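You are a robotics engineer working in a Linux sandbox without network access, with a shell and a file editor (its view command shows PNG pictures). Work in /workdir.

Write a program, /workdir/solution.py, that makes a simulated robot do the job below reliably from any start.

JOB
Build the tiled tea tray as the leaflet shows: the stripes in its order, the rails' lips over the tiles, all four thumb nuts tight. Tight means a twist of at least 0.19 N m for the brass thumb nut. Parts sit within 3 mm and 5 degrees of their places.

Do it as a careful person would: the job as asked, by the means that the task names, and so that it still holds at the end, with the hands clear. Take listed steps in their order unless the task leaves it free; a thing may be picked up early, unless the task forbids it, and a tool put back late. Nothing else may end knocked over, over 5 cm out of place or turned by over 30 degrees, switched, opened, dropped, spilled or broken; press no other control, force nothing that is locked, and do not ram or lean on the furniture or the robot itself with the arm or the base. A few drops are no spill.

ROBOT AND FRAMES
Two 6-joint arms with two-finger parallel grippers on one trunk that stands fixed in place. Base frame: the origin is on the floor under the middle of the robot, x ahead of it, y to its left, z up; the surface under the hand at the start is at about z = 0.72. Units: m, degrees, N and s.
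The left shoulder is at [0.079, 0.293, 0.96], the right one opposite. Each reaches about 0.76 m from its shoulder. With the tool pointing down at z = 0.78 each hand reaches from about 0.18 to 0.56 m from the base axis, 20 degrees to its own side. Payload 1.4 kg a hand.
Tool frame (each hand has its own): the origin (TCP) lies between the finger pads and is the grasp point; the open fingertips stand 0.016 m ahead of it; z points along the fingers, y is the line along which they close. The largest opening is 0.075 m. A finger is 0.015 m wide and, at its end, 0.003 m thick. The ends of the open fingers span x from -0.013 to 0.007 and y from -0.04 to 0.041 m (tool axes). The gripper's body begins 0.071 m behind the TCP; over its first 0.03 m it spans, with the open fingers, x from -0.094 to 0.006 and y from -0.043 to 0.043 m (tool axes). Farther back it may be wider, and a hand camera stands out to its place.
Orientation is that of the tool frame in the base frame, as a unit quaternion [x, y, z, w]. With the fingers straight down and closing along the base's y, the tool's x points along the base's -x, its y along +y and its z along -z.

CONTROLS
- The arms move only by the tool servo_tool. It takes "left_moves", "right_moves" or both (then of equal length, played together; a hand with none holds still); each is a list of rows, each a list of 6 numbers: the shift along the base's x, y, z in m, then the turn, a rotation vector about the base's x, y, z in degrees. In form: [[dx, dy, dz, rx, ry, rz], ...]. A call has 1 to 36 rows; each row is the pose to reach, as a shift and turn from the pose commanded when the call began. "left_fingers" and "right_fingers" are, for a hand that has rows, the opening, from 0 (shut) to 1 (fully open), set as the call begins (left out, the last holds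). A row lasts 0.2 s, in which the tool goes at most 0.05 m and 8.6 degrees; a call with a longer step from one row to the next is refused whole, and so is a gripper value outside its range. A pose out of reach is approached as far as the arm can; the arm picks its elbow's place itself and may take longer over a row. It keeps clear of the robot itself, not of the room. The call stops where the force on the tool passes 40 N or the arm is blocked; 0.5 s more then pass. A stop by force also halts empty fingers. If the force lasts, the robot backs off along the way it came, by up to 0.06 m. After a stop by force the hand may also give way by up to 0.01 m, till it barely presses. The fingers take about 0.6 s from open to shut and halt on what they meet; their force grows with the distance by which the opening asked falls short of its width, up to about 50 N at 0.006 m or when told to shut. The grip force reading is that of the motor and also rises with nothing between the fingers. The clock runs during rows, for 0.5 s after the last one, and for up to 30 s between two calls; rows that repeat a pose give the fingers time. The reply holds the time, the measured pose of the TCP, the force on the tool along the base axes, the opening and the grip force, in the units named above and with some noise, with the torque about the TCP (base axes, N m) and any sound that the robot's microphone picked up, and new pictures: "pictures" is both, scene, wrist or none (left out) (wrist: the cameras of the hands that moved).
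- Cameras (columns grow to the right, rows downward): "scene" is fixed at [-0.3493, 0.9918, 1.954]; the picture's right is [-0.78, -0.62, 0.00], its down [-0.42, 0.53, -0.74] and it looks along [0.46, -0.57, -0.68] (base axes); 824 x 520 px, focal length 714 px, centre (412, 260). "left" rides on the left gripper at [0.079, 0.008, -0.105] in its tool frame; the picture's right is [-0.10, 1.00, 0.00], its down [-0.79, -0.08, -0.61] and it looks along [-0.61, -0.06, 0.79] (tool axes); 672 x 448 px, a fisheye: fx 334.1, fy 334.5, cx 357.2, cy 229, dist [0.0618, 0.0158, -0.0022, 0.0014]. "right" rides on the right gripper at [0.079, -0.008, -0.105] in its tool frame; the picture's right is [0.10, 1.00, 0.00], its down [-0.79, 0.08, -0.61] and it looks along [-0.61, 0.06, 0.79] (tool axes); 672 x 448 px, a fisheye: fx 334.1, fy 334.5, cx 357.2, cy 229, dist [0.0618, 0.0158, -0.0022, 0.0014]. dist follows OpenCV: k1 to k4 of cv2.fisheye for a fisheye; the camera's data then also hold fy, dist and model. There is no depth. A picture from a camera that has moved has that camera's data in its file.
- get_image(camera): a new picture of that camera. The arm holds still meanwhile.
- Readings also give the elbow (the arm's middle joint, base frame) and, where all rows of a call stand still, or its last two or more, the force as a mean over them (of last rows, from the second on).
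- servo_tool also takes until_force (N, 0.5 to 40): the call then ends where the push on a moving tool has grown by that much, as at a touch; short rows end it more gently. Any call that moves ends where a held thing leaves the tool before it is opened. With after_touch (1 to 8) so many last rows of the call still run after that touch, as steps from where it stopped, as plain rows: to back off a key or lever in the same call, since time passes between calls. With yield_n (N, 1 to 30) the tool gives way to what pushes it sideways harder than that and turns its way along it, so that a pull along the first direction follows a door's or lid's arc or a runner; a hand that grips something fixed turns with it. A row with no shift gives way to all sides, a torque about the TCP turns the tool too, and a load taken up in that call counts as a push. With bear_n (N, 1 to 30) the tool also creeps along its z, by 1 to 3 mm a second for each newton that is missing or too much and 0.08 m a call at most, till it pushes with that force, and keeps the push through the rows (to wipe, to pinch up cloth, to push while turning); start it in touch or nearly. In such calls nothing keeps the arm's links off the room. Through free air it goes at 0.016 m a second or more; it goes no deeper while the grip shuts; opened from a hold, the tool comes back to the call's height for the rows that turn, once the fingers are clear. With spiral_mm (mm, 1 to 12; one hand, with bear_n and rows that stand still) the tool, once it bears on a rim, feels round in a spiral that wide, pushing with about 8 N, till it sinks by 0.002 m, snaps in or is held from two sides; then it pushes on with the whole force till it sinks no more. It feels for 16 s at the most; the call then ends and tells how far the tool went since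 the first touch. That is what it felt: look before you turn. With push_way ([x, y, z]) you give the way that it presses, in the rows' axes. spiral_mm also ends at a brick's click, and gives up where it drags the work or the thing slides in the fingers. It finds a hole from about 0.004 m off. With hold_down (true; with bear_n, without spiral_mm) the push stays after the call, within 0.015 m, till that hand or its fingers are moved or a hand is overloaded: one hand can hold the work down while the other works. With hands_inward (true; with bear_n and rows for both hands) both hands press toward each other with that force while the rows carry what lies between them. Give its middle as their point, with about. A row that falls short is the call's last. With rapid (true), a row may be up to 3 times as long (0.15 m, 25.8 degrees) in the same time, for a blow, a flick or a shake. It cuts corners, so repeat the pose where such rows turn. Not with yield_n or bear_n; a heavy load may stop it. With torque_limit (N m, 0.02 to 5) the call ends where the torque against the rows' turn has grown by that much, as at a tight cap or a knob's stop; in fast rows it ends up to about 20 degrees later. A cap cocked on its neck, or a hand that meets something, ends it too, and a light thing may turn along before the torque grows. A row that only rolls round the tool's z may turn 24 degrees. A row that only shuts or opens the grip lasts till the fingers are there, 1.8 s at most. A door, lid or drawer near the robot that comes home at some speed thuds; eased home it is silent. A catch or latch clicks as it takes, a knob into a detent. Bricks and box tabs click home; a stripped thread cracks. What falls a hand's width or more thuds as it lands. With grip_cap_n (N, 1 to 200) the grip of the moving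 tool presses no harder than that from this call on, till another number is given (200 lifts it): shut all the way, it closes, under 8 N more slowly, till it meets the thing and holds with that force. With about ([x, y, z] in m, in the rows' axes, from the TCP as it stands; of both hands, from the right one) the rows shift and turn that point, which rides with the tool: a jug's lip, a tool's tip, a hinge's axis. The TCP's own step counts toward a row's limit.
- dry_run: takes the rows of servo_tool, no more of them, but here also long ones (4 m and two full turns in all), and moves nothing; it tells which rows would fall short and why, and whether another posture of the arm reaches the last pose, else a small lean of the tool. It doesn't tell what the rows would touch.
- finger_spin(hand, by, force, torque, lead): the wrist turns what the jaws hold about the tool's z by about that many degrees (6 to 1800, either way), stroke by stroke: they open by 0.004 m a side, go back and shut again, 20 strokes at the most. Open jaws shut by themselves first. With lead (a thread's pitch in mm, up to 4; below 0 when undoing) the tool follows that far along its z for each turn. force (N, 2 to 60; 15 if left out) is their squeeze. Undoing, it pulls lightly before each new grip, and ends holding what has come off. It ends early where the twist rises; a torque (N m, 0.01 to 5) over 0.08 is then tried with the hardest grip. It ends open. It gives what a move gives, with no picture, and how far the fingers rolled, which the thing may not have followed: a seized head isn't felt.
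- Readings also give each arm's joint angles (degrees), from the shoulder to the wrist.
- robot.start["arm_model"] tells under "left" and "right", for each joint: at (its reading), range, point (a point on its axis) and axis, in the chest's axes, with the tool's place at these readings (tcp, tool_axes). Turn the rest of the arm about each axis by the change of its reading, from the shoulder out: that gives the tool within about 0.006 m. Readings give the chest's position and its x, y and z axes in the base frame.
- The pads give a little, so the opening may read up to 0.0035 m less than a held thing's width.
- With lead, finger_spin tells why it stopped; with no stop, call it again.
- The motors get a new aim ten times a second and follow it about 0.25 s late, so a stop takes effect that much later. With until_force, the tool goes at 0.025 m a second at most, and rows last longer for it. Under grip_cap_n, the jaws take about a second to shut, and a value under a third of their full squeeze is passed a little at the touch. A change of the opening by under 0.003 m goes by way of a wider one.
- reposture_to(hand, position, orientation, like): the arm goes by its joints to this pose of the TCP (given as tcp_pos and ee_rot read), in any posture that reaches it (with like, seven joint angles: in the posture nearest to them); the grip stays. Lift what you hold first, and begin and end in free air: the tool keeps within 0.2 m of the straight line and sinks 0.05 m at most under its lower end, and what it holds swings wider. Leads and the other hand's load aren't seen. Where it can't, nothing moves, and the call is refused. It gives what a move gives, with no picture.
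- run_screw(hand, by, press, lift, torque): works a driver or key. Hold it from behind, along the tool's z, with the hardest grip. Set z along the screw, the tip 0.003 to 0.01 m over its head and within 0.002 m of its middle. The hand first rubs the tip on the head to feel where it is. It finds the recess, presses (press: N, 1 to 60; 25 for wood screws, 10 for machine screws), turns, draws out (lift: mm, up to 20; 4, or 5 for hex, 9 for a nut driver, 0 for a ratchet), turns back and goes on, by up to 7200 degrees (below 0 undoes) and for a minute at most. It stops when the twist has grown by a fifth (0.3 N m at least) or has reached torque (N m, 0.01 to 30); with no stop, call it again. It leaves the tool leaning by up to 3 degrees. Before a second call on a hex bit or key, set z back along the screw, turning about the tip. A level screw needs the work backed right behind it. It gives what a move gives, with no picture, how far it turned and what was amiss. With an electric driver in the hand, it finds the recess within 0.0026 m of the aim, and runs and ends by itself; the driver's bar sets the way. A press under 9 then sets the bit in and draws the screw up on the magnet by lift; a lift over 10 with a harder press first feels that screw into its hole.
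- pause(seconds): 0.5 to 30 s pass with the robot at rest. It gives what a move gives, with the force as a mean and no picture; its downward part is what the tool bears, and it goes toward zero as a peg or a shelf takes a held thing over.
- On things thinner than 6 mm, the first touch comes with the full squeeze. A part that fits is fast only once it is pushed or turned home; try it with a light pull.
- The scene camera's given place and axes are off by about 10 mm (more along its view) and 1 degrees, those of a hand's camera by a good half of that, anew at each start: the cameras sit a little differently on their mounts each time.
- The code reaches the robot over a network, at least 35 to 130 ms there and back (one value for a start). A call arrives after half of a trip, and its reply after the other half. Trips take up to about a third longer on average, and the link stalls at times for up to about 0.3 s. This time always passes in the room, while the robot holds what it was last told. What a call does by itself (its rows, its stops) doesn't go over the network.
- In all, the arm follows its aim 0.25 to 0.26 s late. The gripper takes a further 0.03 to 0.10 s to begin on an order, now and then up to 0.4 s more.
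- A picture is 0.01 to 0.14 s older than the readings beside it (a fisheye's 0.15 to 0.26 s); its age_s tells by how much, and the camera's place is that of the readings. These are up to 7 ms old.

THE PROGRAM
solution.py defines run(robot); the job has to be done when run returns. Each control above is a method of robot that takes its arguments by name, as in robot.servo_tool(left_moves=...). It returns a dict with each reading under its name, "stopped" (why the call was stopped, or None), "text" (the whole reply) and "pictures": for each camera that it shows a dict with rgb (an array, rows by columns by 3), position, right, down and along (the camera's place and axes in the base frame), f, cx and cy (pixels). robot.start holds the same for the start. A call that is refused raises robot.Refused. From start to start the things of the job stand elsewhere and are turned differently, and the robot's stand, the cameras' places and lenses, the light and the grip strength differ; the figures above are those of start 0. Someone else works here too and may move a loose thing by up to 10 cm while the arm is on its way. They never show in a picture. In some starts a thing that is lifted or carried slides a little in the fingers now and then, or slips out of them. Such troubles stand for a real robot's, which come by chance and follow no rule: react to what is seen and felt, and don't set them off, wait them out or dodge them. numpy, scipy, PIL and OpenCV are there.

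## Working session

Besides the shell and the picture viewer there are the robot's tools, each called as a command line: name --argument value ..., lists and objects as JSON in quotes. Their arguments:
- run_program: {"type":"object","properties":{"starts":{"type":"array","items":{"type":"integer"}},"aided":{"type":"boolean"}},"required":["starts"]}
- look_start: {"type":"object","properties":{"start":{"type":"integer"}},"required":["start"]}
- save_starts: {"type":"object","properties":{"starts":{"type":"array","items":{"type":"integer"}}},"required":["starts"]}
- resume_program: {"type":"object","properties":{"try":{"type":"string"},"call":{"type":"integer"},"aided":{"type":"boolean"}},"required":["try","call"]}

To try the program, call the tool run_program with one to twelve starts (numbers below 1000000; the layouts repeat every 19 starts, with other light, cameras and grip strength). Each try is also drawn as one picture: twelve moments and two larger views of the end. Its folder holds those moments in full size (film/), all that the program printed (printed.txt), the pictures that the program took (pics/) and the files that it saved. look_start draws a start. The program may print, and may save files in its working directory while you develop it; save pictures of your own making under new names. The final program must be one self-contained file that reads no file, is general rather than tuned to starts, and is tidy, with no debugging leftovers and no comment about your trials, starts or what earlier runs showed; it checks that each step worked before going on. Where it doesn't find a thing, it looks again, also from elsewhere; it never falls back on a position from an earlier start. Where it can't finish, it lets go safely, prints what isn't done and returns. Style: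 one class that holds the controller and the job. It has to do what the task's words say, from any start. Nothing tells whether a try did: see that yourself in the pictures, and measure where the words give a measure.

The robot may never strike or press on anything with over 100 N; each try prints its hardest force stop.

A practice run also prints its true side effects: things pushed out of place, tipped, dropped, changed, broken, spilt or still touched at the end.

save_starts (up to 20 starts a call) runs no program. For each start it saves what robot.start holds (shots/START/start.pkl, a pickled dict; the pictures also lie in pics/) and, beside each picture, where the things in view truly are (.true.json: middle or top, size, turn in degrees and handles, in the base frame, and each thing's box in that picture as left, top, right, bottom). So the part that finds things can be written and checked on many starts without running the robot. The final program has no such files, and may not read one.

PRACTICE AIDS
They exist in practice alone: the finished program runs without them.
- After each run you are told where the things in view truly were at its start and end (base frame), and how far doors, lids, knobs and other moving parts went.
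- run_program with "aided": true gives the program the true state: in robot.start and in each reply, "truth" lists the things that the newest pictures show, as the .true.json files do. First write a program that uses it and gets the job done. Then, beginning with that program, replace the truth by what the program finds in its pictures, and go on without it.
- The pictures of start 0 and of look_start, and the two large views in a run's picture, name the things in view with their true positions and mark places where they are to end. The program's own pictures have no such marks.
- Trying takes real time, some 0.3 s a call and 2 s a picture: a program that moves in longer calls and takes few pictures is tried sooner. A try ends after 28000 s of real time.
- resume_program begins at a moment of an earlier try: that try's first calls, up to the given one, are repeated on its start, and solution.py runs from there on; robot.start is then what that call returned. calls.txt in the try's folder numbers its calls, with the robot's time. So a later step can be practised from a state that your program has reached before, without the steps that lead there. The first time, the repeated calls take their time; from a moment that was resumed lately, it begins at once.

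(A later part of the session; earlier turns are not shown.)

```bash
cd /workdir; ls; ls src; wc -l src/*; cat w/ed.py; cat build.py
```

```text
build.py
cache
pics
runs
shots
solution.py
src
src_017
src_019
src_020
src_021
src_ctx5
start0
w
a_geometry.py
b_kit.py
c_vision.py
d_arm.py
e_search.py
e_touch.py
f_controller.py
g_handling.py
h_job.py
z_dev.py
    92 src/a_geometry.py
   112 src/b_kit.py
   379 src/c_vision.py
   122 src/d_arm.py
   547 src/e_search.py
   207 src/e_touch.py
   328 src/f_controller.py
   400 src/g_handling.py
   487 src/h_job.py
   109 src/z_dev.py
  2783 total
def sub(f, a, b, n=1):
    f='/workdir/src/'+f+('' if f.endswith('.py') else '.py')
    s=open(f).read(); assert s.count(a)>=1, (f,a); assert n==0 or s.count(a)==n, (f,a,s.count(a)); open(f,'w').write(s.replace(a,b))
def between(f, a, b, new):
    f='/workdir/src/'+f+('' if f.endswith('.py') else '.py')
    s=open(f).read(); assert s.count(a)==1,(a,s.count(a)); i=s.index(a); j=len(s) if b is None else s.index(b,i+1); open(f,'w').write(s[:i]+new+s[j:])
import sys,glob,re
final='--final' in sys.argv
s=''.join(open(f).read() for f in sorted(glob.glob('/workdir/src/[a-y]_*.py')))
if final:
    s=''.join(l for l in s.splitlines(True) if not l.rstrip().endswith('#dbg'))
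    assert 'dbg' not in s
else:
    s+=open('/workdir/src/z_dev.py').read()
    for a in sys.argv[1:]:
        if a.endswith('.py'): s+='\n'+open(a).read()
        else: s+='\n'+a+'\n'
compile(s,'solution.py','exec')
open('/workdir/solution.py','w').write(s); print(len(s.splitlines()),'lines')
```

```bash
cd /workdir; cat src/h_job.py
```

```text
    # ------------------------------------------------------------ finding lost things

    def views_of(self, place, distance, yaws=(-30, 30), at_board=None):
        """Looks at a place from different sides."""
        arm, views = self.nearest_arm(rigid(place)), []
        for yaw in yaws:
            goal = self.viewpoint(arm, place, yaw * DEG, 12 * DEG, distance)
            if goal is not None:
                reply = self.travel(arm, goal, gap=0, rest=3, picture=True)
                views.append(self.look(arm, reply, at_board=at_board))
        return views

    def nuts_on_studs(self, views):
        """The missing nuts that the views show on studs which are thought to be free."""
        nuts = []
        for seat in NUT_SEATS if ('nut', None) in self.missing() and self.fitted('bar') else ():
            if self.part_at('nut', seat) is None:
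                nut = make_part('nut', pose=raised(self.board.pose @ seat, NUT_START))
                shift_to_edges(views, nut, [], freedom_of(1, 1, 1.5, 0, 0, 0), 9)
                windows = [brass_window(view, apply(nut.pose, NUT_MIDDLE * UP), []) for view in views]
                nut.merit, nut.place, nut.play, nut.sure = nut_merit(views, windows, nut, []), seat, 0.6, True
                dbg('   stud', seat[:2, 3] * 1000, nut.merit)  #dbg
                nuts += [nut] if nut.merit > 0.45 else []
        return nuts[:1]

    def scan(self, place, guesses):
        """Looks round a place for the missing parts.  A find counts for less where one has proved false."""
        views = self.views_of(place, 0.24, at_board=self.over_board(rigid(place), 0.03))
        for origin, half, height, tipped in ((self.board.pose, (0.21, 0.14), 0.03, False),
                                             (rigid(place), (0.24, 0.24), 0.014, False),
                                             (rigid(place), (0.2, 0.2), 0.028, True)):
            plan = plan_view(views, origin, half, TABLE + height)
            if plan.seen.mean() > 0.2:
                guesses = guesses + guess_places(plan, self.missing(), self.things(), tipped)
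        guesses = [guess for guess in guesses
                   if ground_height(apply(guess.pose, footprint(guess, 0.015)), self.clutter, 0.002).min() == TABLE]
        found = views and (self.nuts_on_studs(views) or find_parts(views, guesses, self.missing(), self.things(), self.mats))
        for part in found:
            part.merit -= 0.06 * sum(overlap(part, ghost) > 0.5 for ghost in self.ghosts)
        dbg_save(self, 'scan', views, place)  #dbg
        self.parts += [part for part in found if not doubtful(part)]
        dbg('scan', place * 1000, 'found', *[x for p in found for x in (name_of(p), where(p.pose), p.merit)], 'missing', self.missing())  #dbg
        return found

    def search(self, name, last=None):
        """Looks for a missing part: round its last pose, then all over the table.  A doubtful find
        gets a closer look, and serves only if there is no better."""
        way, doubts, seen = -1 if name[0] == 'tile' else 1, [], []
        leads = [] if last is None else [make_part(*name, last)]
        places = list(apply(self.board.pose, [(side * u, v, 0) for side in (way, -way) for u, v in (
            (0.33, -0.08), (0.1, 0.2), (0.3, 0.2), (0.44, 0.04), (0.28, 0.06), (0.08, -0.07))]))
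        while leads or places:
            guesses = [make_part(*name, lead.pose, lead.tipped) for lead in leads[:1]]
            seen.append(np.r_[leads.pop(0).pose[:2, 3], TABLE] if leads else places.pop(0))
            for part in self.scan(seen[-1], guesses):
                if (part.kind, part.colour) == name:
                    if not doubtful(part):
                        return
                    doubts.append(part)
                    if part.merit > 0.44 and norm(part.pose[:2, 3] - np.array(seen)[:, :2]).min() > 0.04:
                        leads.append(part)
                        part.merit -= 0.04
        if not doubts:
            raise RuntimeError(f'a {name[0]} is not to be found')
        self.parts.append(max(doubts, key=lambda part: part.merit))
        self.parts[-1].sure = True

    def find_again(self, part):
        self.parts = without(self.parts, part)
        self.search((part.kind, part.colour), part.pose)

    def find_board_again(self):
        """Finds the board, with all that lies on it, after it has been moved."""
        arm = self.nearest_arm(self.board.pose)
        views = [self.develop(shot) for shot in self.photograph(arm, [((0, 0), yaw, 10, 0.33) for yaw in (-35, 35)], None)]
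        load = [thing for thing in self.things() if thing is not arm.held and self.over_board(thing.pose)]
        motion = find_moved(views, self.board, load)
        dbg('board again', motion is not None and mmdeg(difference(motion @ self.board.pose, self.board.pose)))  #dbg
        if motion is None:
            raise RuntimeError('the board is not to be found')
        self.shift_board(motion)

    def put_aside(self, arm):
        """Lays the held part on the board within easy reach: on the tiles, or else far from the next ones."""
        part = arm.held
        if part.kind == 'nut' or part.merit < 0.3:
            arm.grip = arm.first_grip
        spots = np.array([spot @ turn for spot in self.staging_spots(part) for turn in symmetries(part)]).reshape(-1, 4, 4)
        tools, places = spots @ inverse(arm.grip), inverse(self.board.pose) @ spots
        room, away = self.room(arm, tools), np.where(places[:, 2, 3] > FLOOR + 0.005, 0.2, places[:, 0, 3])
        best = np.argsort(-np.minimum(room, 10 * DEG) - away + (room < 0))[:min(60, (room > 0).sum())]
        best = best[hand_clear(tools[best], grip_width(part) + 2 * PLAY, self.others())]
        if len(best):
            self.stage(arm, places[best[0]])
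        else:
            self.put_back(arm)

    def put_back(self, arm):
        """Lays the held part down where it was picked up; one that has slipped hangs lower."""
        self.travel(arm, raised(arm.picked_at, 0.015 if self.slipped(arm) else 0.003), rest=3, may_stop=True)
        arm.held = None
        self.withdraw(arm)

    def withdraw(self, arm):
        """Lifts the hand clear, with its load if it still has that fast."""
        if self.slipped(arm):
            self.lost = arm.held
            if arm.gap > 0.003:
                self.put_back(arm)
            arm.held = None
        if not arm.parked:
            arm.fix = np.eye(4)
            self.move(arm, gap=0 if arm.held else arm.gap + 0.008, rest=3, grip_cap_n=200, may_stop=True)
            self.move(arm, self.lifted(arm, self.tool(arm), self.travel_height(arm)), pace=0.3)

    def recover(self):
        """After a mishap: lifts and empties the hands, and finds again what fell or was not in its place."""
        for arm in self.workers:
            self.withdraw(arm)
        lost, self.lost = self.lost, None
        if lost is self.board:
            self.find_board_again()
        for arm in self.workers:
            if arm.held:
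                self.put_aside(arm)
        if lost and lost is not self.board:
            self.ghosts.append(lost)
            self.find_again(lost)

    # ------------------------------------------------------------ the tiles

    def fitted(self, kind):
        return [part for part in self.parts if part.kind == kind and part.place is not None]

    def part_at(self, kind, place):
        """The part that has been fitted at the place, or None."""
        return next((part for part in self.fitted(kind) if norm((part.place - place)[:3, 3]) < MM), None)

    def choose(self, kind, colour):
        """The loose part of that kind that lies on the board, else the surest and nearest to an arm."""
        def best():
            parts = [part for part in self.parts if (part.kind, part.colour) == (kind, colour) and part.place is None]
            return min(parts, default=None, key=lambda part: (
                not self.over_board(part.pose), doubtful(part), self.remoteness(part)))

        if best() is None:
            self.search((kind, colour))
        elif doubtful(best()):
            self.find_again(best())
        if best() is None:
            raise RuntimeError(f'no loose {kind} is left')
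        return best()

    def inspect(self, parts, spots):
        """Measures parts from two sides of each spot on the board, their heights and tilts too."""
        views = sum((self.views_of(apply(self.board.pose, spot), 0.2, (-35, 35), True) for spot in spots), [])
        near = [thing for thing in self.things() if self.over_board(thing.pose)]
        for part in parts:
            part.merit = fit_seated(views, part, without(near, part))
        free = [movable(view, freedom_of(1, 1, 1, 0.3, 0.3, 0.3), self.board.pose[:3, 3]) for view in views]
        free += [movable(part, seated_freedom(part)) for part in parts]
        polish(views, near, free, widths=(2, 1.3, 1))
        for part in parts:
            part.merit = clearness(views, part, without(near, part))
            dbg('INSPECT', name_of(part), part.merit, mmdeg(self.miss(part, part.place)))  #dbg
        dbg_save(self, 'inspect', views)  #dbg

    def insert(self, arm, place):
        """No finger fits between two tiles.  So the tile comes down pitched and beside its neighbour,
        slides to its place, and is set against the pocket's far wall; let go, its near end drops in."""
        tile, far = arm.held, -np.sign(inverse(arm.grip)[0, 0])
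        crowding = [apply(inverse(self.board.pose) @ other.pose, footprint(other))[:, 0].max()
                    - (place[0, 3] - tile.size[1] / 2) for other in self.fitted('tile')]
        aside, high = 0.0035 + max([0.0] + crowding), 0.0048

        def pitched(ahead, right=0.0):
            return rigid((right, 0, 0)) @ place @ rigid((far * ahead, 0, 0)) @ dip(inverse(arm.grip))

        def far_end():
            """How far the tile's far lower edge is beyond the pocket's wall, and how high over its floor."""
            x, _, z = apply(inverse(self.board.pose @ place) @ tile.pose, (far * TILE_LENGTH / 2, 0, 0))
            return far * x - TILE_LENGTH / 2 - MM, z

        self.bring(arm, pitched(-0.004, aside), 0.018)
        self.look(arm, self.move(arm, self.offer(arm, pitched(-0.004, aside), high), pace=0.3, rest=3, picture=True), at_board=True)
        for _ in range(3):
            self.line_up(arm, pitched(-0.004), high, (1.5, 0.7, 1.6))
            for _ in range(5):
                if far_end()[1] > 0.0008:
                    self.correct(arm, self.offer(arm, pitched(-0.004), -MM))
                    dbg('down', np.array(far_end()) / MM)  #dbg
            ahead = far * (self.board.pose @ place)[:3, 0] * (0.002 - far_end()[0])
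            commands = [rigid(ahead * k / 4) @ arm.command for k in (1, 2, 3, 4, 4)]
            self.look(arm, self.servo(arm, commands, picture=True), firm=True)
            self.line_up(arm, pitched(0.001), 0.0003, (1.4, 0.9, 1.8), 3)
            dbg('insert', mmdeg(self.miss(tile, pitched(0.001))), np.array(far_end()) / MM)  #dbg
            if far_end()[0] < 0.0014:
                break
        tile.place = place
        self.release(arm, place, 0.003)

    def lay_tile(self, index):
        """Lays a tile in its place, and has a closer look at it unless it plainly lies well."""
        tile = self.part_at('tile', stripe_place(index))
        if tile is None:
            arm, place = self.fetch(('tile', STRIPES[index]), stripe_place(index))
            tile = arm.held
            self.insert(arm, place)
            off, tile.play = self.miss(tile, tile.place), 0.8
            dbg('TILE', index, 'merit', tile.merit, mmdeg(off))  #dbg
            if tile.merit > 0.62 and (np.abs(off[:2]) < (0.002, 0.0016)).all() and tile.pose[2, 2] > 1 - 1e-9:
                return
        self.seat_tiles([tile], [tile.place[:3, 3]])

    def seat_tiles(self, tiles, spots):
        """Sees that the tiles lie flat in the pocket, and pushes down those that ride on an edge."""
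        for _ in range(4):
            self.inspect(tiles, spots)
            for tile in tiles:
                if tile.merit < 0.4 or np.abs(self.miss(tile, tile.place)[:2]).max() > 0.012:
                    self.lost = tile
                    raise RuntimeError('a tile is not in its place')
            riding = [tile for tile in tiles if highest_side(tile)[2] > TABLE + FLOOR + 0.002]
            for tile in without(tiles, *riding):
                tile.pose = flat_pose(*tile.pose[:2, 3], TABLE + FLOOR, yaw_of(tile.pose))
            if not riding:
                return
            for tile in riding:
                foot = highest_side(tile)
                way = unit((tile.pose[:3, 3] - foot) * (1, 1, 0))
                below = ground_height(foot - np.outer((0.002, 0.005, 0.008), way), self.others(tile)).max()
                distance = np.clip(difference(self.board.pose @ tile.place, tile.pose)[:3] @ way, MM, 0.01)
                self.push(tile, foot + TILE_HEIGHT * tile.pose[:3, 2], way, distance + 0.002, below + 0.0025)
                tile.pose = rigid(0.7 * distance * way) @ flat_pose(*tile.pose[:2, 3], TABLE + FLOOR, yaw_of(tile.pose))
        raise RuntimeError('a tile does not lie flat')

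    def check_tiles(self):
        tiles = self.fitted('tile')
        self.seat_tiles(tiles, [(-0.07, 0, FLOOR), (0.07, 0, FLOOR)])
        for tile in tiles:
            tile.play = 0.15

    # ------------------------------------------------------------ the rails, bars and nuts

    def hole_shifts(self, part, place):
        holes = np.outer(HOLES[part.kind], (1, 0, 0))
        return apply(part.pose, holes) - apply(self.board.pose @ place, holes)

    def hole_heights(self, part, place):
        """How high the part's holes are over their seats."""
        return self.hole_shifts(part, place)[:, 2]

    def hole_offsets(self, part, place):
        """How far the part's holes are beside their studs."""
        return norm(self.hole_shifts(part, place)[:, :2])

    def level_over(self, arm, place, height):
        """Holds the part well above its studs, so that it can come straight down on them."""
        self.hold_at(arm, place, height)
        self.line_up(arm, place, height, (2.5, 2.5, 2.5), 3)

    def find_studs(self, arm, place, top, depths):
        """Lets the held part down where its holes most likely meet the studs, till all go over them
        to those depths.  Each miss tells more of where they are.  The studs' tips are top over the seat."""
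        part, errors = arm.held, possible_errors(inverse(arm.grip))
        odds = np.ones(len(errors))
        for _ in range(10):
            options = errors[:300]
            along, across, turn = -options[(chances(part, errors - options[:, None], 0.5 * MM).prod(-1) @ odds).argmax()]
            aim = place @ flat_pose(along, across, 0, turn)
            self.hold_at(arm, aim, top + 0.004)
            if not self.line_up(arm, aim, top + 0.004, (0.7, 0.7, 1.4)) and self.hole_offsets(part, aim).max() > 0.003:
                self.move(arm, raised(self.tool(arm), 0.012), pace=0.2)
                self.level_over(arm, aim, top + 0.014)
                continue
            for depth in depths:
                self.hold_at(arm, aim, top - depth, 0.07)
                over = self.hole_heights(part, place) < top - 0.4 * depth
                dbg('PECK', part.kind, 'aim', np.r_[along / MM, across / MM, turn / DEG], 'at', mmdeg(self.miss(part, place, top)),  #dbg
                    'ends', (self.hole_heights(part, place) - top) / MM, over)  #dbg
                if not over.all():
                    break
            else:
                return aim
            likely = chances(part, errors + self.miss(part, place)[[0, 1, 5]], 0.4 * MM)
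            odds *= (0.1 + np.where(over, likely, 1 - likely)).prod(-1)
        raise RuntimeError(f'the {part.kind} does not go over its studs')

    def thread(self, kind, place):
        """Lowers a rail or a bar over its two studs.  A rail is drawn outward, to pass the tiles' ends."""
        part = self.part_at(kind, place)
        if part is None:
            arm, place = self.fetch((kind, None), place)
            part, top, outward = arm.held, STUD_TOP - place[2, 3], unit(place[:3, 3] * (1, 1, 0))
            self.bring(arm, rigid(-0.025 * outward) @ place, top + 0.014)
            self.level_over(arm, place, top + 0.012)
            aim = rigid(0.003 * outward * (kind == 'rail')) @ self.find_studs(arm, place, top, (0.009, top / 2 + 0.003))
            self.move(arm, self.offer(arm, aim, 0.4 * top), self.offer(arm, aim, 0.003), pace=0.1, rest=2)
            part.place = place
            self.release(arm, place, rise=0.04)
            dbg('THREAD end', part.merit, mmdeg(self.miss(part, place)))  #dbg
        self.inspect([part], apply(part.place, np.outer(HOLES[kind], (0.85, 0, 0))))
        off = self.miss(part, part.place)
        if part.merit < 0.35 or norm(off[:2]) > 0.003 or self.hole_heights(part, part.place).max() > 0.003:
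            self.lost = part if part.merit < 0.35 else None
            part.place = None
            raise RuntimeError(f'the {kind} is not seated')
        part.pose, part.play = flat_pose(*part.pose[:2, 3], TABLE + place[2, 3], yaw_of(part.pose)), 0.3

    def set_nut(self, place):
        """Puts a nut on its stud.  A touch beside the hole first tells just how high the stud's tip is."""
        top = STUD_TOP - place[2, 3]
        arm, place = self.fetch(('nut', None), place, top)
        nut = arm.held
        self.bring(arm, place, top + 0.018)
        beside = place @ rigid(0.0052 * unit(arm.grip[1, :3] * (1, 1, 0)))
        self.hold_at(arm, beside, top + 0.004)
        self.hold_at(arm, beside, top - 0.0045, 0.07)
        felt = self.hole_heights(nut, place)[0]
        dbg('NUT reference', (felt - top) / MM, mmdeg(self.miss(nut, beside, top)))  #dbg
        self.move(arm, self.offer(arm, beside, top + 0.004), pace=0.2)
        self.find_studs(arm, place, min(felt, top + 0.0025) if felt > top - 0.003 else top - MM, (0.008,))
        arm.held, nut.place, nut.play, nut.sure = None, place, 0.6, False
        nut.pose = raised(self.board.pose @ place, NUT_START)
        self.move(arm, gap=grip_width(nut) + 2 * PLAY, rest=2)

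    def plan_stroke(self, nut):
        """The arm, and its grips in the order of the turn, for the longest stroke round the nut."""
        plans = []
        for arm, tilt in itertools.product(self.workers, (15, 8, 22, 0, 30, -8, -15, -22, -30)):
            outward = nut.pose[:2, 3] - arm.foot[:2, 3]
            yaws = np.arctan2(outward[1], outward[0]) - yaw_of(nut.pose) + np.linspace(80, -80, 17) * DEG
            grips = np.array([nut_grip(yaw / DEG, tilt) for yaw in yaws])
            tools = self.board.pose @ nut.place @ grips
            good = self.room(arm, tools) > 5 * DEG
            good[good] = hand_clear(tools[good], grip_width(nut) + 0.009, self.others(nut))
            plans.append(Record(arm=arm, grips=grips[longest_run(good)], tilt=tilt))
        plan = max(plans, key=lambda plan: len(plan.grips) - abs(plan.tilt - 14) / 8 + 2 * (not plan.arm.parked))
        dbg('STROKE', plan.arm.side, plan.tilt, len(plan.grips))  #dbg
        return plan.arm, plan.grips

    def make_room(self, place):
        """If the robot's stand keeps the hand from turning round a front stud, pushes that end of the
        tray back a little.  The tray then swings round a point as far on the other side of its middle."""
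        nut, lever = self.part_at('nut', place) or make_part('nut'), np.sign(place[0, 3]) * 0.1
        rail = min(self.fitted('rail'), key=lambda rail: rail.place[1, 3])
        for _ in range(4):
            nut.place, nut.pose = place, self.board.pose @ place
            distance = min(SLIDE, (MOST_SLIDE - self.slid) * 0.6)
            if place[1, 3] > 0 or distance < 0.006 or len(self.plan_stroke(nut)[1]) > 8:
                return
            edge = apply(self.board.pose, (lever, -self.board.size[1] / 2, FRAME_TOP + RAIL_HEIGHT))
            pushed = self.push(rail, edge, self.board.pose[:3, 1], distance, TABLE + FRAME_TOP + 0.005, 9)
            self.slid += pushed
            pivot = apply(self.board.pose, (-lever, -self.board.size[1] / 4, 0))
            self.shift_board(nudged(np.eye(4), np.r_[0, 0, 0, 0, 0, pushed / (2 * lever)], pivot))
            self.views_of(self.board.pose[:3, 3], 0.26, (-15, 15), True)
            dbg('SLID', self.slid / MM, where(self.board.pose))  #dbg

    def swing(self, arm, nut, goal, gap, **options):
        """Sets the fingers, then takes the hand quickly round the nut to that grip."""
        turn = wrap(yaw_of(nut.pose @ goal) - yaw_of(self.tool(arm)))
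        count = int(abs(turn) / (20 * DEG)) + 1
        commands = [self.reading_for(arm, nut.pose @ about(2, turn * (index / count - 1)) @ goal) for index in range(count + 1)]
        return self.servo(arm, [arm.command] * 2 + commands + commands[-1:], gap, rapid=True, **options)

    def gauge_nut(self, arm, nut, reply):
        """How high the nut on its stud still is over its seat."""
        view = self.look(arm, reply, at_board=True)
        height = self.hole_heights(nut, nut.place)[0]
        nut.merit = clearness([view], nut, [])
        dbg('NUT', nut.merit, mmdeg(self.miss(nut, nut.place))[:3])  #dbg
        nut.pose = raised(self.board.pose @ nut.place, max(height, 0))
        return height

    def twist(self, arm, nut):
        """Turns the hand a step clockwise round the nut.  Returns the torque that it then bears."""
        pivot = self.read_point(arm, nut.pose[:3, 3])
        commands = [nudged(arm.command, np.r_[0, 0, 0, -angle * DEG * UP], pivot) for angle in (3, 6, 6, 6)]
        return self.servo(arm, commands)[f'{arm.side}_moment'][2]

    def twist_tight(self, arm, nut, grips):
        """Turns the nut step by step with a firm grip.  Tells whether it takes enough torque: once
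        with the whole margin, or steadily with half of it while the fingers slip."""
        start = nut.pose @ grips[max(len(grips) // 2 - 4, 0)]
        self.move(arm, start, rest=2)
        self.correct(arm, start)
        idle, spare = np.clip(self.twist(arm, nut), 0.03, 0.12), [-TIGHT]
        self.move(arm, gap=0, grip_cap_n=40, rest=4)
        while len(spare) < min(11, 1.6 * len(grips) - 1) and spare[-1] < TWIST_MARGIN:
            spare.append(self.twist(arm, nut) - idle - TIGHT)
        dbg('TWIST idle', idle, np.array(spare[1:]) * 100 + 19)  #dbg
        self.move(arm, gap=grip_width(nut) + 0.008, grip_cap_n=200, rest=3)
        return spare[-1] >= TWIST_MARGIN or min(spare[-4:]) > TWIST_MARGIN / 2

    def run_down(self, arm, nut, grips):
        """Spins the nut with a light grip till it resists or sinks no more, then twists it tight."""
        heights, resists = [], False
        for _ in range(MOST_STROKES):
            reply = self.swing(arm, nut, grips[0], grip_width(nut) + 0.008, picture=True)
            heights.append(self.gauge_nut(arm, nut, reply))
            stalled = len(heights) > 4 and np.mean(heights[-5:-3]) - np.mean(heights[-2:]) < 0.0003
            if (resists or stalled) and heights[-1] < 0.003:
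                resists = False
                if self.twist_tight(arm, nut, grips):
                    return
                heights = heights[-1:]
            else:
                goal = raised(grips[-1], -0.0015 * (len(heights) < 4 and heights[-1] > 0.003))
                resists = self.swing(arm, nut, goal, 0.018, grip_cap_n=16, torque_limit=0.1, may_stop=True)['stopped']
        raise RuntimeError('a nut does not get tight')

    def screw(self, place):
        """Sets a nut on its stud and turns it tight."""
        self.make_room(place)
        if self.part_at('nut', place) is None:
            self.set_nut(place)
        nut = self.part_at('nut', place)
        arm, grips = self.plan_stroke(nut)
        if len(grips) < 3:
            raise RuntimeError('the nut is out of reach')
        middle = grips[len(grips) // 2]
        reply = self.travel(arm, raised(nut.pose @ middle, 0.016), gap=grip_width(nut) + 2 * PLAY, rest=3, picture=True)
        self.gauge_nut(arm, nut, reply)
        if nut.merit < 0.3 and not nut.sure:
            self.lost = nut
            raise RuntimeError('a nut has left its stud')
        self.move(arm, nut.pose @ middle, pace=0.3)
        self.run_down(arm, nut, grips)
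        self.gauge_nut(arm, nut, self.move(arm, raised(self.tool(arm), HOVER), pace=0.4, rest=3, picture=True))
        nut.play = 0.3

    # ------------------------------------------------------------ the job

    def steps(self):
        """The leaflet's steps: what each one is, and the method and arguments that do it."""
        steps = [('the survey of the kit', self.survey)]
        steps += [(f'tile {index + 1}', self.lay_tile, index) for index in range(len(STRIPES))]
        steps += [('the check of the tiles', self.check_tiles)]
        steps += [(f'the {name} rail', self.thread, 'rail', flat_pose(0, v * STUD_V, FRAME_TOP, np.pi * (v > 0)))
                  for name, v in (('front', -1), ('back', 1))]
        steps += [(f'the {name} bar', self.thread, 'bar', flat_pose(u * STUD_U, 0, FRAME_TOP + RAIL_HEIGHT, np.pi / 2))
                  for name, u in (('left', -1), ('right', 1))]
        return steps + [(f'nut {index + 1}', self.screw, seat) for index, seat in enumerate(NUT_SEATS)]

    def persist(self, step, *arguments):
        """Does a step, and again after each mishap, up to a limit.  Returns the last mishap if all fail."""
        mishap = None
        for _ in range(ATTEMPTS):
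            try:
                if mishap:
                    self.recover()
                step(*arguments)
                return None
            except (RuntimeError, self.robot.Refused) as error:
                dbg('TROUBLE', error)  #dbg
                mishap = error
        return mishap

    def retire(self, arm):
        """Lays down what the hand still holds, and takes it out of the way."""
        self.withdraw(arm)
        if arm.held:
            self.put_back(arm)
        self.park(arm)

    def build(self):
        """Does the job, or as much of it as can be done, and ends with the hands empty and clear."""
        steps = self.steps()
        for index, (_, *step) in enumerate(steps):
            dbg('STEP', index, _)  #dbg
            dbg_save(self, 'step%d' % index)  #dbg
            mishap = self.persist(*step)
            if mishap:
                print(f'Gave up, as {mishap}.  Not done:', ', '.join(name for name, *_ in steps[index:]))
                break
        else:
            print('The tray is built.')
        for arm in self.workers:
            self.lost = None
            if self.persist(self.retire, arm):
                print(f'The {arm.side} hand could not be taken out of the way.')


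def run(robot):
    TrayBuilder(robot).build()
```

```bash
cd /workdir; cat src/f_controller.py
```

```text
ATTEMPTS, MOST_STROKES = 10, 36
SLIDE, MOST_SLIDE = 0.027, 0.045  # how far an end of the tray is pushed at a time, and in all
MOST_PUSH, STIFFNESS = 28, 2000  # N, and N/m of an arm up and down
TIGHT, TWIST_MARGIN = 0.19, 0.11  # N m; the margin is for the joints' friction in the reading


class TrayBuilder:
    """The controller of both arms, and the job.  A step that goes wrong raises RuntimeError."""

    def __init__(self, robot):
        self.robot, self.arms, self.workers = robot, {}, []
        self.board, self.parts, self.mats, self.clutter = None, [], [], []
        self.lost = None  # what is to be found again
        self.ghosts = []  # parts as they were wrongly thought to lie
        self.snags = []  # where the fingers have met something unseen
        self.slid = 0.0  # how far the tray has been pushed
        for side, way in zip(SIDES, (1, -1)):
            picture = robot.start['pictures'][side]
            arm = Record(side=side, way=way, foot=rigid((0.06, 0.3 * way, robot.start['chest position'][2])),
                         errors=np.zeros(len(ARM_ERRORS)), fix=np.eye(4), sure_fix=np.eye(4),
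                         wood=wood_colour(picture), held=None, grip=None, parked=False)
            self.take_readings(arm, robot.start)
            arm.command, arm.mount = arm.read, inverse(arm.read) @ camera_pose(picture)
            self.arms[side] = arm

    # ------------------------------------------------------------ moving

    def take_readings(self, arm, reply):
        arm.read = quaternion_pose(reply[f'{arm.side}_tcp_pos'], reply[f'{arm.side}_ee_rot'])
        arm.gap, arm.force = reply[f'{arm.side}_finger_gap'], np.array(reply[f'{arm.side}_force'])

    def tool(self, arm):
        """Where the tool truly is."""
        return arm.fix @ true_tool(arm.foot, arm.errors, arm.read)

    def reading_for(self, arm, tool):
        return arm.foot @ forward(joints_for(arm.foot, arm.errors, inverse(arm.fix) @ tool)[0])

    def read_point(self, arm, point):
        """Where a point near the tool is, in the terms of the arm's readings."""
        return apply(arm.read @ inverse(self.tool(arm)), point)

    def postures(self, arm, tools):
        """The joints for these tool poses, as read and as they act: an arm whose wrist is truly
        pitched inward reaches less far, as if its elbow were straighter."""
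        read, true = joints_for(arm.foot, arm.errors, tools)
        true[..., 2] -= np.clip(3 * (arm.errors[3] - DEG), 0, 9 * DEG)
        return read, true

    def room(self, arm, tools):
        """How far, as an angle, the arm stays from its limits at these tool poses."""
        read, true = self.postures(arm, tools)
        return np.min([joint_room(read), joint_room(true), (stand_room(arm.foot, arm.foot @ forward(read)) - 0.003) / 0.07], 0)

    def stretch(self, arm, tools):
        """By how much the elbow is straighter than is easy at these tool poses."""
        return np.maximum(ELBOW_EASY - np.minimum(*self.postures(arm, tools))[..., 2], 0)

    def servo(self, arm, commands, gap=None, picture=False, may_stop=False, **options):
        """Plays commanded poses, in as many calls as they need."""
        if gap is not None:
            options[f'{arm.side}_fingers'] = float(np.clip(gap / 0.075, 0, 1))
        while commands:
            steps = [difference(pose, arm.command) for pose in commands[:36]]
            count = next((i for i, step in enumerate(steps) if norm(step[3:]) > 172 * DEG), len(steps))
            options[f'{arm.side}_moves'] = [(step / np.repeat([1, DEG], 3)).tolist() for step in steps[:count]]
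            if picture and count == len(commands):
                options['pictures'] = 'wrist'
            reply = self.robot.servo_tool(**options)
            self.take_readings(arm, reply)
            arm.command, commands = commands[count - 1], commands[count:]
            lag = difference(arm.read, arm.command)
            if reply['stopped'] or 'out of reach' in reply['text'] and (norm(lag[:3]) > 0.012 or norm(lag[3:]) > 4 * DEG):
                arm.command = arm.read
            if arm.held:
                arm.held.pose = self.tool(arm) @ arm.grip
            dbg_servo(self, arm, reply)  #dbg
            if self.slipped(arm) and not may_stop:
                raise RuntimeError(f'the {arm.held.kind} has slipped')
            if reply['stopped']:
                if may_stop:
                    break
                raise RuntimeError(f'the {arm.side} hand was stopped')
        return reply

    def slipped(self, arm):
        """Whether the held part has fallen, or hangs by a mere edge or by its handle."""
        return arm.held and arm.gap < grip_width(arm.held) - 0.006

    def move(self, arm, *goals, pace=1.0, rest=1, **options):
        """Takes the tool through true poses, resting so many rows at the last, and wherever it must settle."""
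        commands, to_foot = [arm.command], inverse(arm.foot)
        before = self.stretch(arm, true_tool(arm.foot, arm.errors, arm.command))
        for goal in goals:
            if self.room(arm, inverse(arm.fix) @ goal) < -6 * DEG:
                raise RuntimeError(f'a place is out of the {arm.side} hand\'s reach')
            rows = path_between(to_foot @ commands[-1], to_foot @ self.reading_for(arm, goal), pace)
            stretch = self.stretch(arm, inverse(arm.fix) @ goal)
            settling, before = int(np.clip(2 * (stretch - before), 0, stretch) / DEG), stretch
            commands += [arm.foot @ row for row in rows + rows[-1:] * (1 + settling)]
        arm.parked = arm.parked and not goals
        commands = commands[1:-1] + commands[-1:] * rest
        return self.servo(arm, commands, **options)

    def correct(self, arm, goal, **options):
        """Adds to the command most of what the tool still lacks of the goal, against the joints' friction."""
        step = 0.8 * difference(goal, self.tool(arm))
        step /= max(1, norm(step[:3]) / 0.02, norm(step[3:]) / (4 * DEG))
        return self.servo(arm, [nudged(arm.command, step)] * 2, **options)

    def safe_height(self, arm):
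        """The height of the TCP at which the hand and its load pass over the kit."""
        tops = [apply(thing.pose, thing.boxes[:, 1])[:, 2].max() for thing in self.things() if thing is not arm.held]
        return max(tops, default=TABLE + 0.1) + TIP + (0.028 if arm.held else 0.02)

    def travel_height(self, arm):
        """A load only goes from place to place within the kit; an empty hand may also cross the clutter."""
        return max(self.safe_height(arm), 0 if arm.held else TABLE + CLUTTER_HEIGHT + TIP + 0.025)

    def lifted(self, arm, pose, height):
        """The pose raised to that height, and drawn in so far that the arm is no more stretched than before."""
        allowed = self.stretch(arm, inverse(arm.fix) @ pose) + 2 * DEG
        pose = raised(pose, max(height - pose[2, 3], 0))
        inward = unit(np.r_[arm.foot[:2, 3] - pose[:2, 3], 0])
        options = np.array([rigid(inward * distance) @ pose for distance in np.arange(0, 0.15, 0.001)])
        tools = inverse(arm.fix) @ options
        return options[np.argmax((self.room(arm, tools) > -2 * DEG) & (self.stretch(arm, tools) < allowed))]

    def travel(self, arm, goal, **options):
        """Goes up, across and down to the goal, with the other arm out of the way.  An unusual lag
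        there is allowed for from then on."""
        for other in self.arms.values():
            if other is not arm:
                self.park(other)
        here, height = self.tool(arm), self.travel_height(arm)
        if norm(difference(goal, here)[:2]) > 0.08:
            arm.fix = np.eye(4)
            here = self.tool(arm)
        above = self.lifted(arm, goal, height + self.stretch(arm, goal) * MM / DEG)
        reply = self.move(arm, self.lifted(arm, here, height), above, goal, **options)
        lag, usual = difference(arm.read, arm.command), np.repeat([1.5 * MM, 0.4 * DEG], 3)
        arm.command = nudged(arm.command, 0.8 * (lag - np.clip(lag, -usual, usual)))
        return reply

    def park(self, arm):
        if not arm.parked:
            azimuth, height = arm.way * 42 * DEG, TABLE + 0.23
            place = arm.foot[:3, 3] + 0.27 * about(2, azimuth)[:3, 0]
            here = self.tool(arm)
            self.move(arm, self.lifted(arm, here, self.travel_height(arm)),
                      tool_pose((*(arm.foot[:2, 3] + (0.27, 0)), height), 0, 10 * DEG),
                      tool_pose((*place[:2], height), azimuth, 10 * DEG))
            arm.parked = True

    def distance(self, arm, pose):
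        return norm(pose[:2, 3] - arm.foot[:2, 3])

    def nearest_arm(self, pose):
        return min(self.workers, key=lambda arm: self.distance(arm, pose))

    def remoteness(self, part):
        return self.distance(self.nearest_arm(part.pose), part.pose)

    def things(self):
        return [self.board, *self.parts] if self.board else []

    # ------------------------------------------------------------ surveying

    def viewpoint(self, arm, target, yaw, tilt, distance):
        """A tool pose from which the camera sees the target, turned by yaw from the arm's heading."""
        outward = unit(np.r_[target[:2] - arm.foot[:2, 3], 0])
        for back in np.r_[np.arange(0, 0.3, 0.01), -np.arange(0, 0.3, 0.01)]:
            pose = tool_pose((0, 0, 0), np.arctan2(outward[1], outward[0]) + yaw, tilt)
            sight = pose[:3, :3] @ (-np.sin(17 * DEG), 0, np.cos(17 * DEG))
            pose[:3, 3] = target - distance * sight - pose[:3, :3] @ arm.mount[:3, 3] - back * outward
            pose[2, 3] = max(pose[2, 3], self.safe_height(arm) + 0.02)
            margin = 3 * DEG if arm.errors.any() else 9 * DEG
            if (self.room(arm, pose) > margin and self.postures(arm, pose)[1][2] > ELBOW_EASY + margin
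                    and self.distance(arm, pose) > 0.17):
                return pose
        return None

    def view_of(self, arm, reply):
        tool = self.tool(arm)
        view = make_view(reply['pictures'][arm.side], tool @ arm.mount, arm.wood)
        mask_hand(view, tool, arm.gap)
        return view

    def sight_board(self):
        """Finds the board roughly: in the first pictures, else in new ones from other places."""
        pictures = self.robot.start['pictures']
        views = [make_view(pictures['scene'], camera_pose(pictures['scene']), wood_colour(pictures['scene']))]
        views += [self.view_of(arm, self.robot.start) for arm in self.arms.values()]
        for side, y in (('right', -0.1), ('left', 0.1), ('right', -0.4), ('left', 0.4), (None, None)):
            pose = find_board(views, flat_pose(0.42, 0, 0, 0), (0.33, 0.75))
            if pose is not None:
                self.board = make_part('board', pose=pose)
                return
            if side:
                arm = self.arms[side]
                goal = self.viewpoint(arm, np.array([0.42, y, TABLE]), 0, 10 * DEG, 0.34)
                views = [self.view_of(arm, self.travel(arm, goal, rest=3, picture=True))]
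        raise RuntimeError('the board is not to be seen')

    def photograph(self, arm, targets, gap):
        """Pictures of (place on the board's plane, yaw, tilt, distance), each with its readings."""
        shots = []
        for place, yaw, tilt, distance in targets:
            goal = self.viewpoint(arm, apply(self.board.pose, (*place, 0)), yaw * DEG, tilt * DEG, distance)
            if goal is not None:
                reply = self.travel(arm, goal, rest=3, gap=gap, picture=True)
                shots.append(Record(arm=arm, read=arm.read, gap=arm.gap, weight=None,
                                    picture=reply['pictures'][arm.side]))
        return shots

    def develop(self, shot):
        arm = shot.arm
        tool = true_tool(arm.foot, arm.errors, shot.read)
        view = make_view(shot.picture, tool @ arm.mount, arm.wood)
        mask_hand(view, tool, shot.gap)
        return view

    def calibrate(self, arm, sightings):
        """Measures where the arm's camera sits and how its readings err, on pictures of the board."""
        shots = self.photograph(arm, [((0, 0), arm.way * yaw, tilt, distance) for yaw, tilt, distance in (
            (0, 10, 0.34), (50, 15, 0.31), (90, 8, 0.28), (20, 32, 0.31), (-10, 3, 0.25), (-45, 12, 0.29),
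            (-85, 25, 0.29))], 0.075)
        arm.wood = np.median([wood_colour(shot.picture) for shot in shots], 0)
        mean = dict(shots[0].picture, rgb=np.mean([shot.picture['rgb'] for shot in shots], 0, np.float32))
        arm.mount, share = fit_mount(make_view(mean, arm.mount, arm.wood), np.mean([shot.gap for shot in shots]))
        dbg('mount', arm.side, share)  #dbg
        for spread in (1.0, 0.3, 1.5):
            self.sight(shots, sightings, spread)
        return sum(shot.weight is not None for shot in shots) >= 4 and share > 0.5

    def sight(self, shots, sightings, spread):
        """Adds those shots to the sightings in which the board can be made out."""
        for shot in shots:
            if shot.weight is None:
                view = self.develop(shot)
                weight, clear = lock_on_board(view, self.board, spread * freedom_of(25, 25, 25, 4, 4, 4))
                dbg('lock', shot.arm.side, clear)  #dbg
                if clear > 0.6:
                    shot.on_board, shot.weight = inverse(self.board.pose) @ view.pose, weight
                    sightings.append(shot)
                    self.fit_errors(sightings)

    def fit_errors(self, sightings):
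        """Fits both arms' errors and the board's place to the cameras' poses as seen on the board."""
        size, origin = len(ARM_ERRORS), self.board.pose
        scatter = np.diag(np.repeat([0.6 * MM, 0.15 * DEG], 3) ** 2)

        def board_at(x):
            return nudged(origin, np.r_[x[-3:-1], 0, 0, 0, x[-1]])

        def misfit(x, shot):
            errors = x[:size] if shot.arm.side == 'left' else x[size:-3]
            return difference(board_at(x) @ shot.on_board, true_tool(shot.arm.foot, errors, shot.read) @ shot.arm.mount)

        x = np.r_[self.arms['left'].errors, self.arms['right'].errors, 0, 0, 0]
        spread = np.r_[ARM_ERRORS, ARM_ERRORS, 0.05, 0.05, 0.2]
        for shot in sightings:
            if len(sightings) < 4 or not hasattr(shot, 'slopes'):
                base = misfit(x, shot)
                shot.slopes = np.array([base - misfit(x + step, shot) for step in 1e-5 * np.eye(len(x))]).T / 1e-5
        for _ in range(3):
            information, pull = np.diag(spread ** -2), -x / spread ** 2
            for shot in sightings:
                weight, off = np.linalg.inv(np.linalg.inv(shot.weight) + scatter), misfit(x, shot)
                weight /= np.sqrt(1 + off @ weight @ off / 25)
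                information += shot.slopes.T @ weight @ shot.slopes
                pull += shot.slopes.T @ weight @ off
            x = x + np.linalg.solve(information, pull)
        self.arms['left'].errors, self.arms['right'].errors, self.board.pose = x[:size], x[size:-3], board_at(x)
        dbg_fit(np.array([misfit(x, shot) for shot in sightings]))  #dbg

    def survey(self):
        """Calibrates the arms on the board, then finds the mats and the kit's parts around it."""
        self.sight_board()
        self.workers = [arm for arm in self.arms.values() if self.distance(arm, self.board.pose) < 0.68]
        sightings, shots = [], []
        for arm in reversed(self.workers):
            if not self.calibrate(arm, sightings) and not self.calibrate(arm, sightings):
                raise RuntimeError(f'the {arm.side} camera does not make out the board')
            for side in (-arm.way,) if len(self.workers) > 1 else (1, -1):
                shots += self.photograph(arm, [((side * u, v), side * yaw, 12, 0.29) for u, v, yaw in (
                    (0.10, 0.22, -25), (0.30, 0.20, 30), (0.40, 0.08, -30), (0.36, -0.06, 20), (0.27, -0.08, -20),
                    (0.22, -0.02, 50))], 0)
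        dbg_save(self, 'shots', sightings, shots)  #dbg
        self.take_stock(sightings, shots)

    def take_stock(self, sightings, shots):
        """Finds the mats and the parts in the survey's pictures.  The first finds serve to align the
        views, doubtful parts are then found anew, and the calibration is refined."""
        board, everything = self.board, sightings + shots
        self.sight(shots, sightings, 0.3)
        views = [self.develop(shot) for shot in everything]
        for shot, view in zip(everything, views):
            if shot.weight is not None:
                view.pose = board.pose @ shot.on_board
        for index in range(3):
            plan = plan_view(views, board.pose @ rigid((0, 0.11, 0)), (0.64, 0.31))
            self.mats = find_mats(plan)
            for part in self.parts:
                part.merit = clearness(best_views(views, part.pose[:3, 3]), part, [])
            self.parts = [part for part in self.parts if part.merit > 0.68 and not leans(part)]
            guesses = guess_places(plan, self.missing(), self.things())
            self.parts += find_parts(views, guesses, self.missing(), self.things(), self.mats)
            if index < 2:
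                weights = align_views(views, board, self.parts)
            dbg('stock', len(self.parts), 'missing', self.missing())  #dbg
        self.clutter, to_board = find_clutter(plan, board, self.things() + self.mats), inverse(board.pose)
        for shot, view, weight in zip(everything, views, weights):
            shot.on_board, shot.weight = to_board @ view.pose, weight
        self.fit_errors(everything)
        for thing in self.parts + self.mats + self.clutter:
            thing.pose = board.pose @ to_board @ thing.pose
        for part in self.parts:
            settle_part(part, self.others(part))
            part.merit *= not leans(part)
        return views, plan  #dbg

    def missing(self):
        names = list(KIT)
        for part in self.parts:
            names.remove((part.kind, part.colour))
        return names
```

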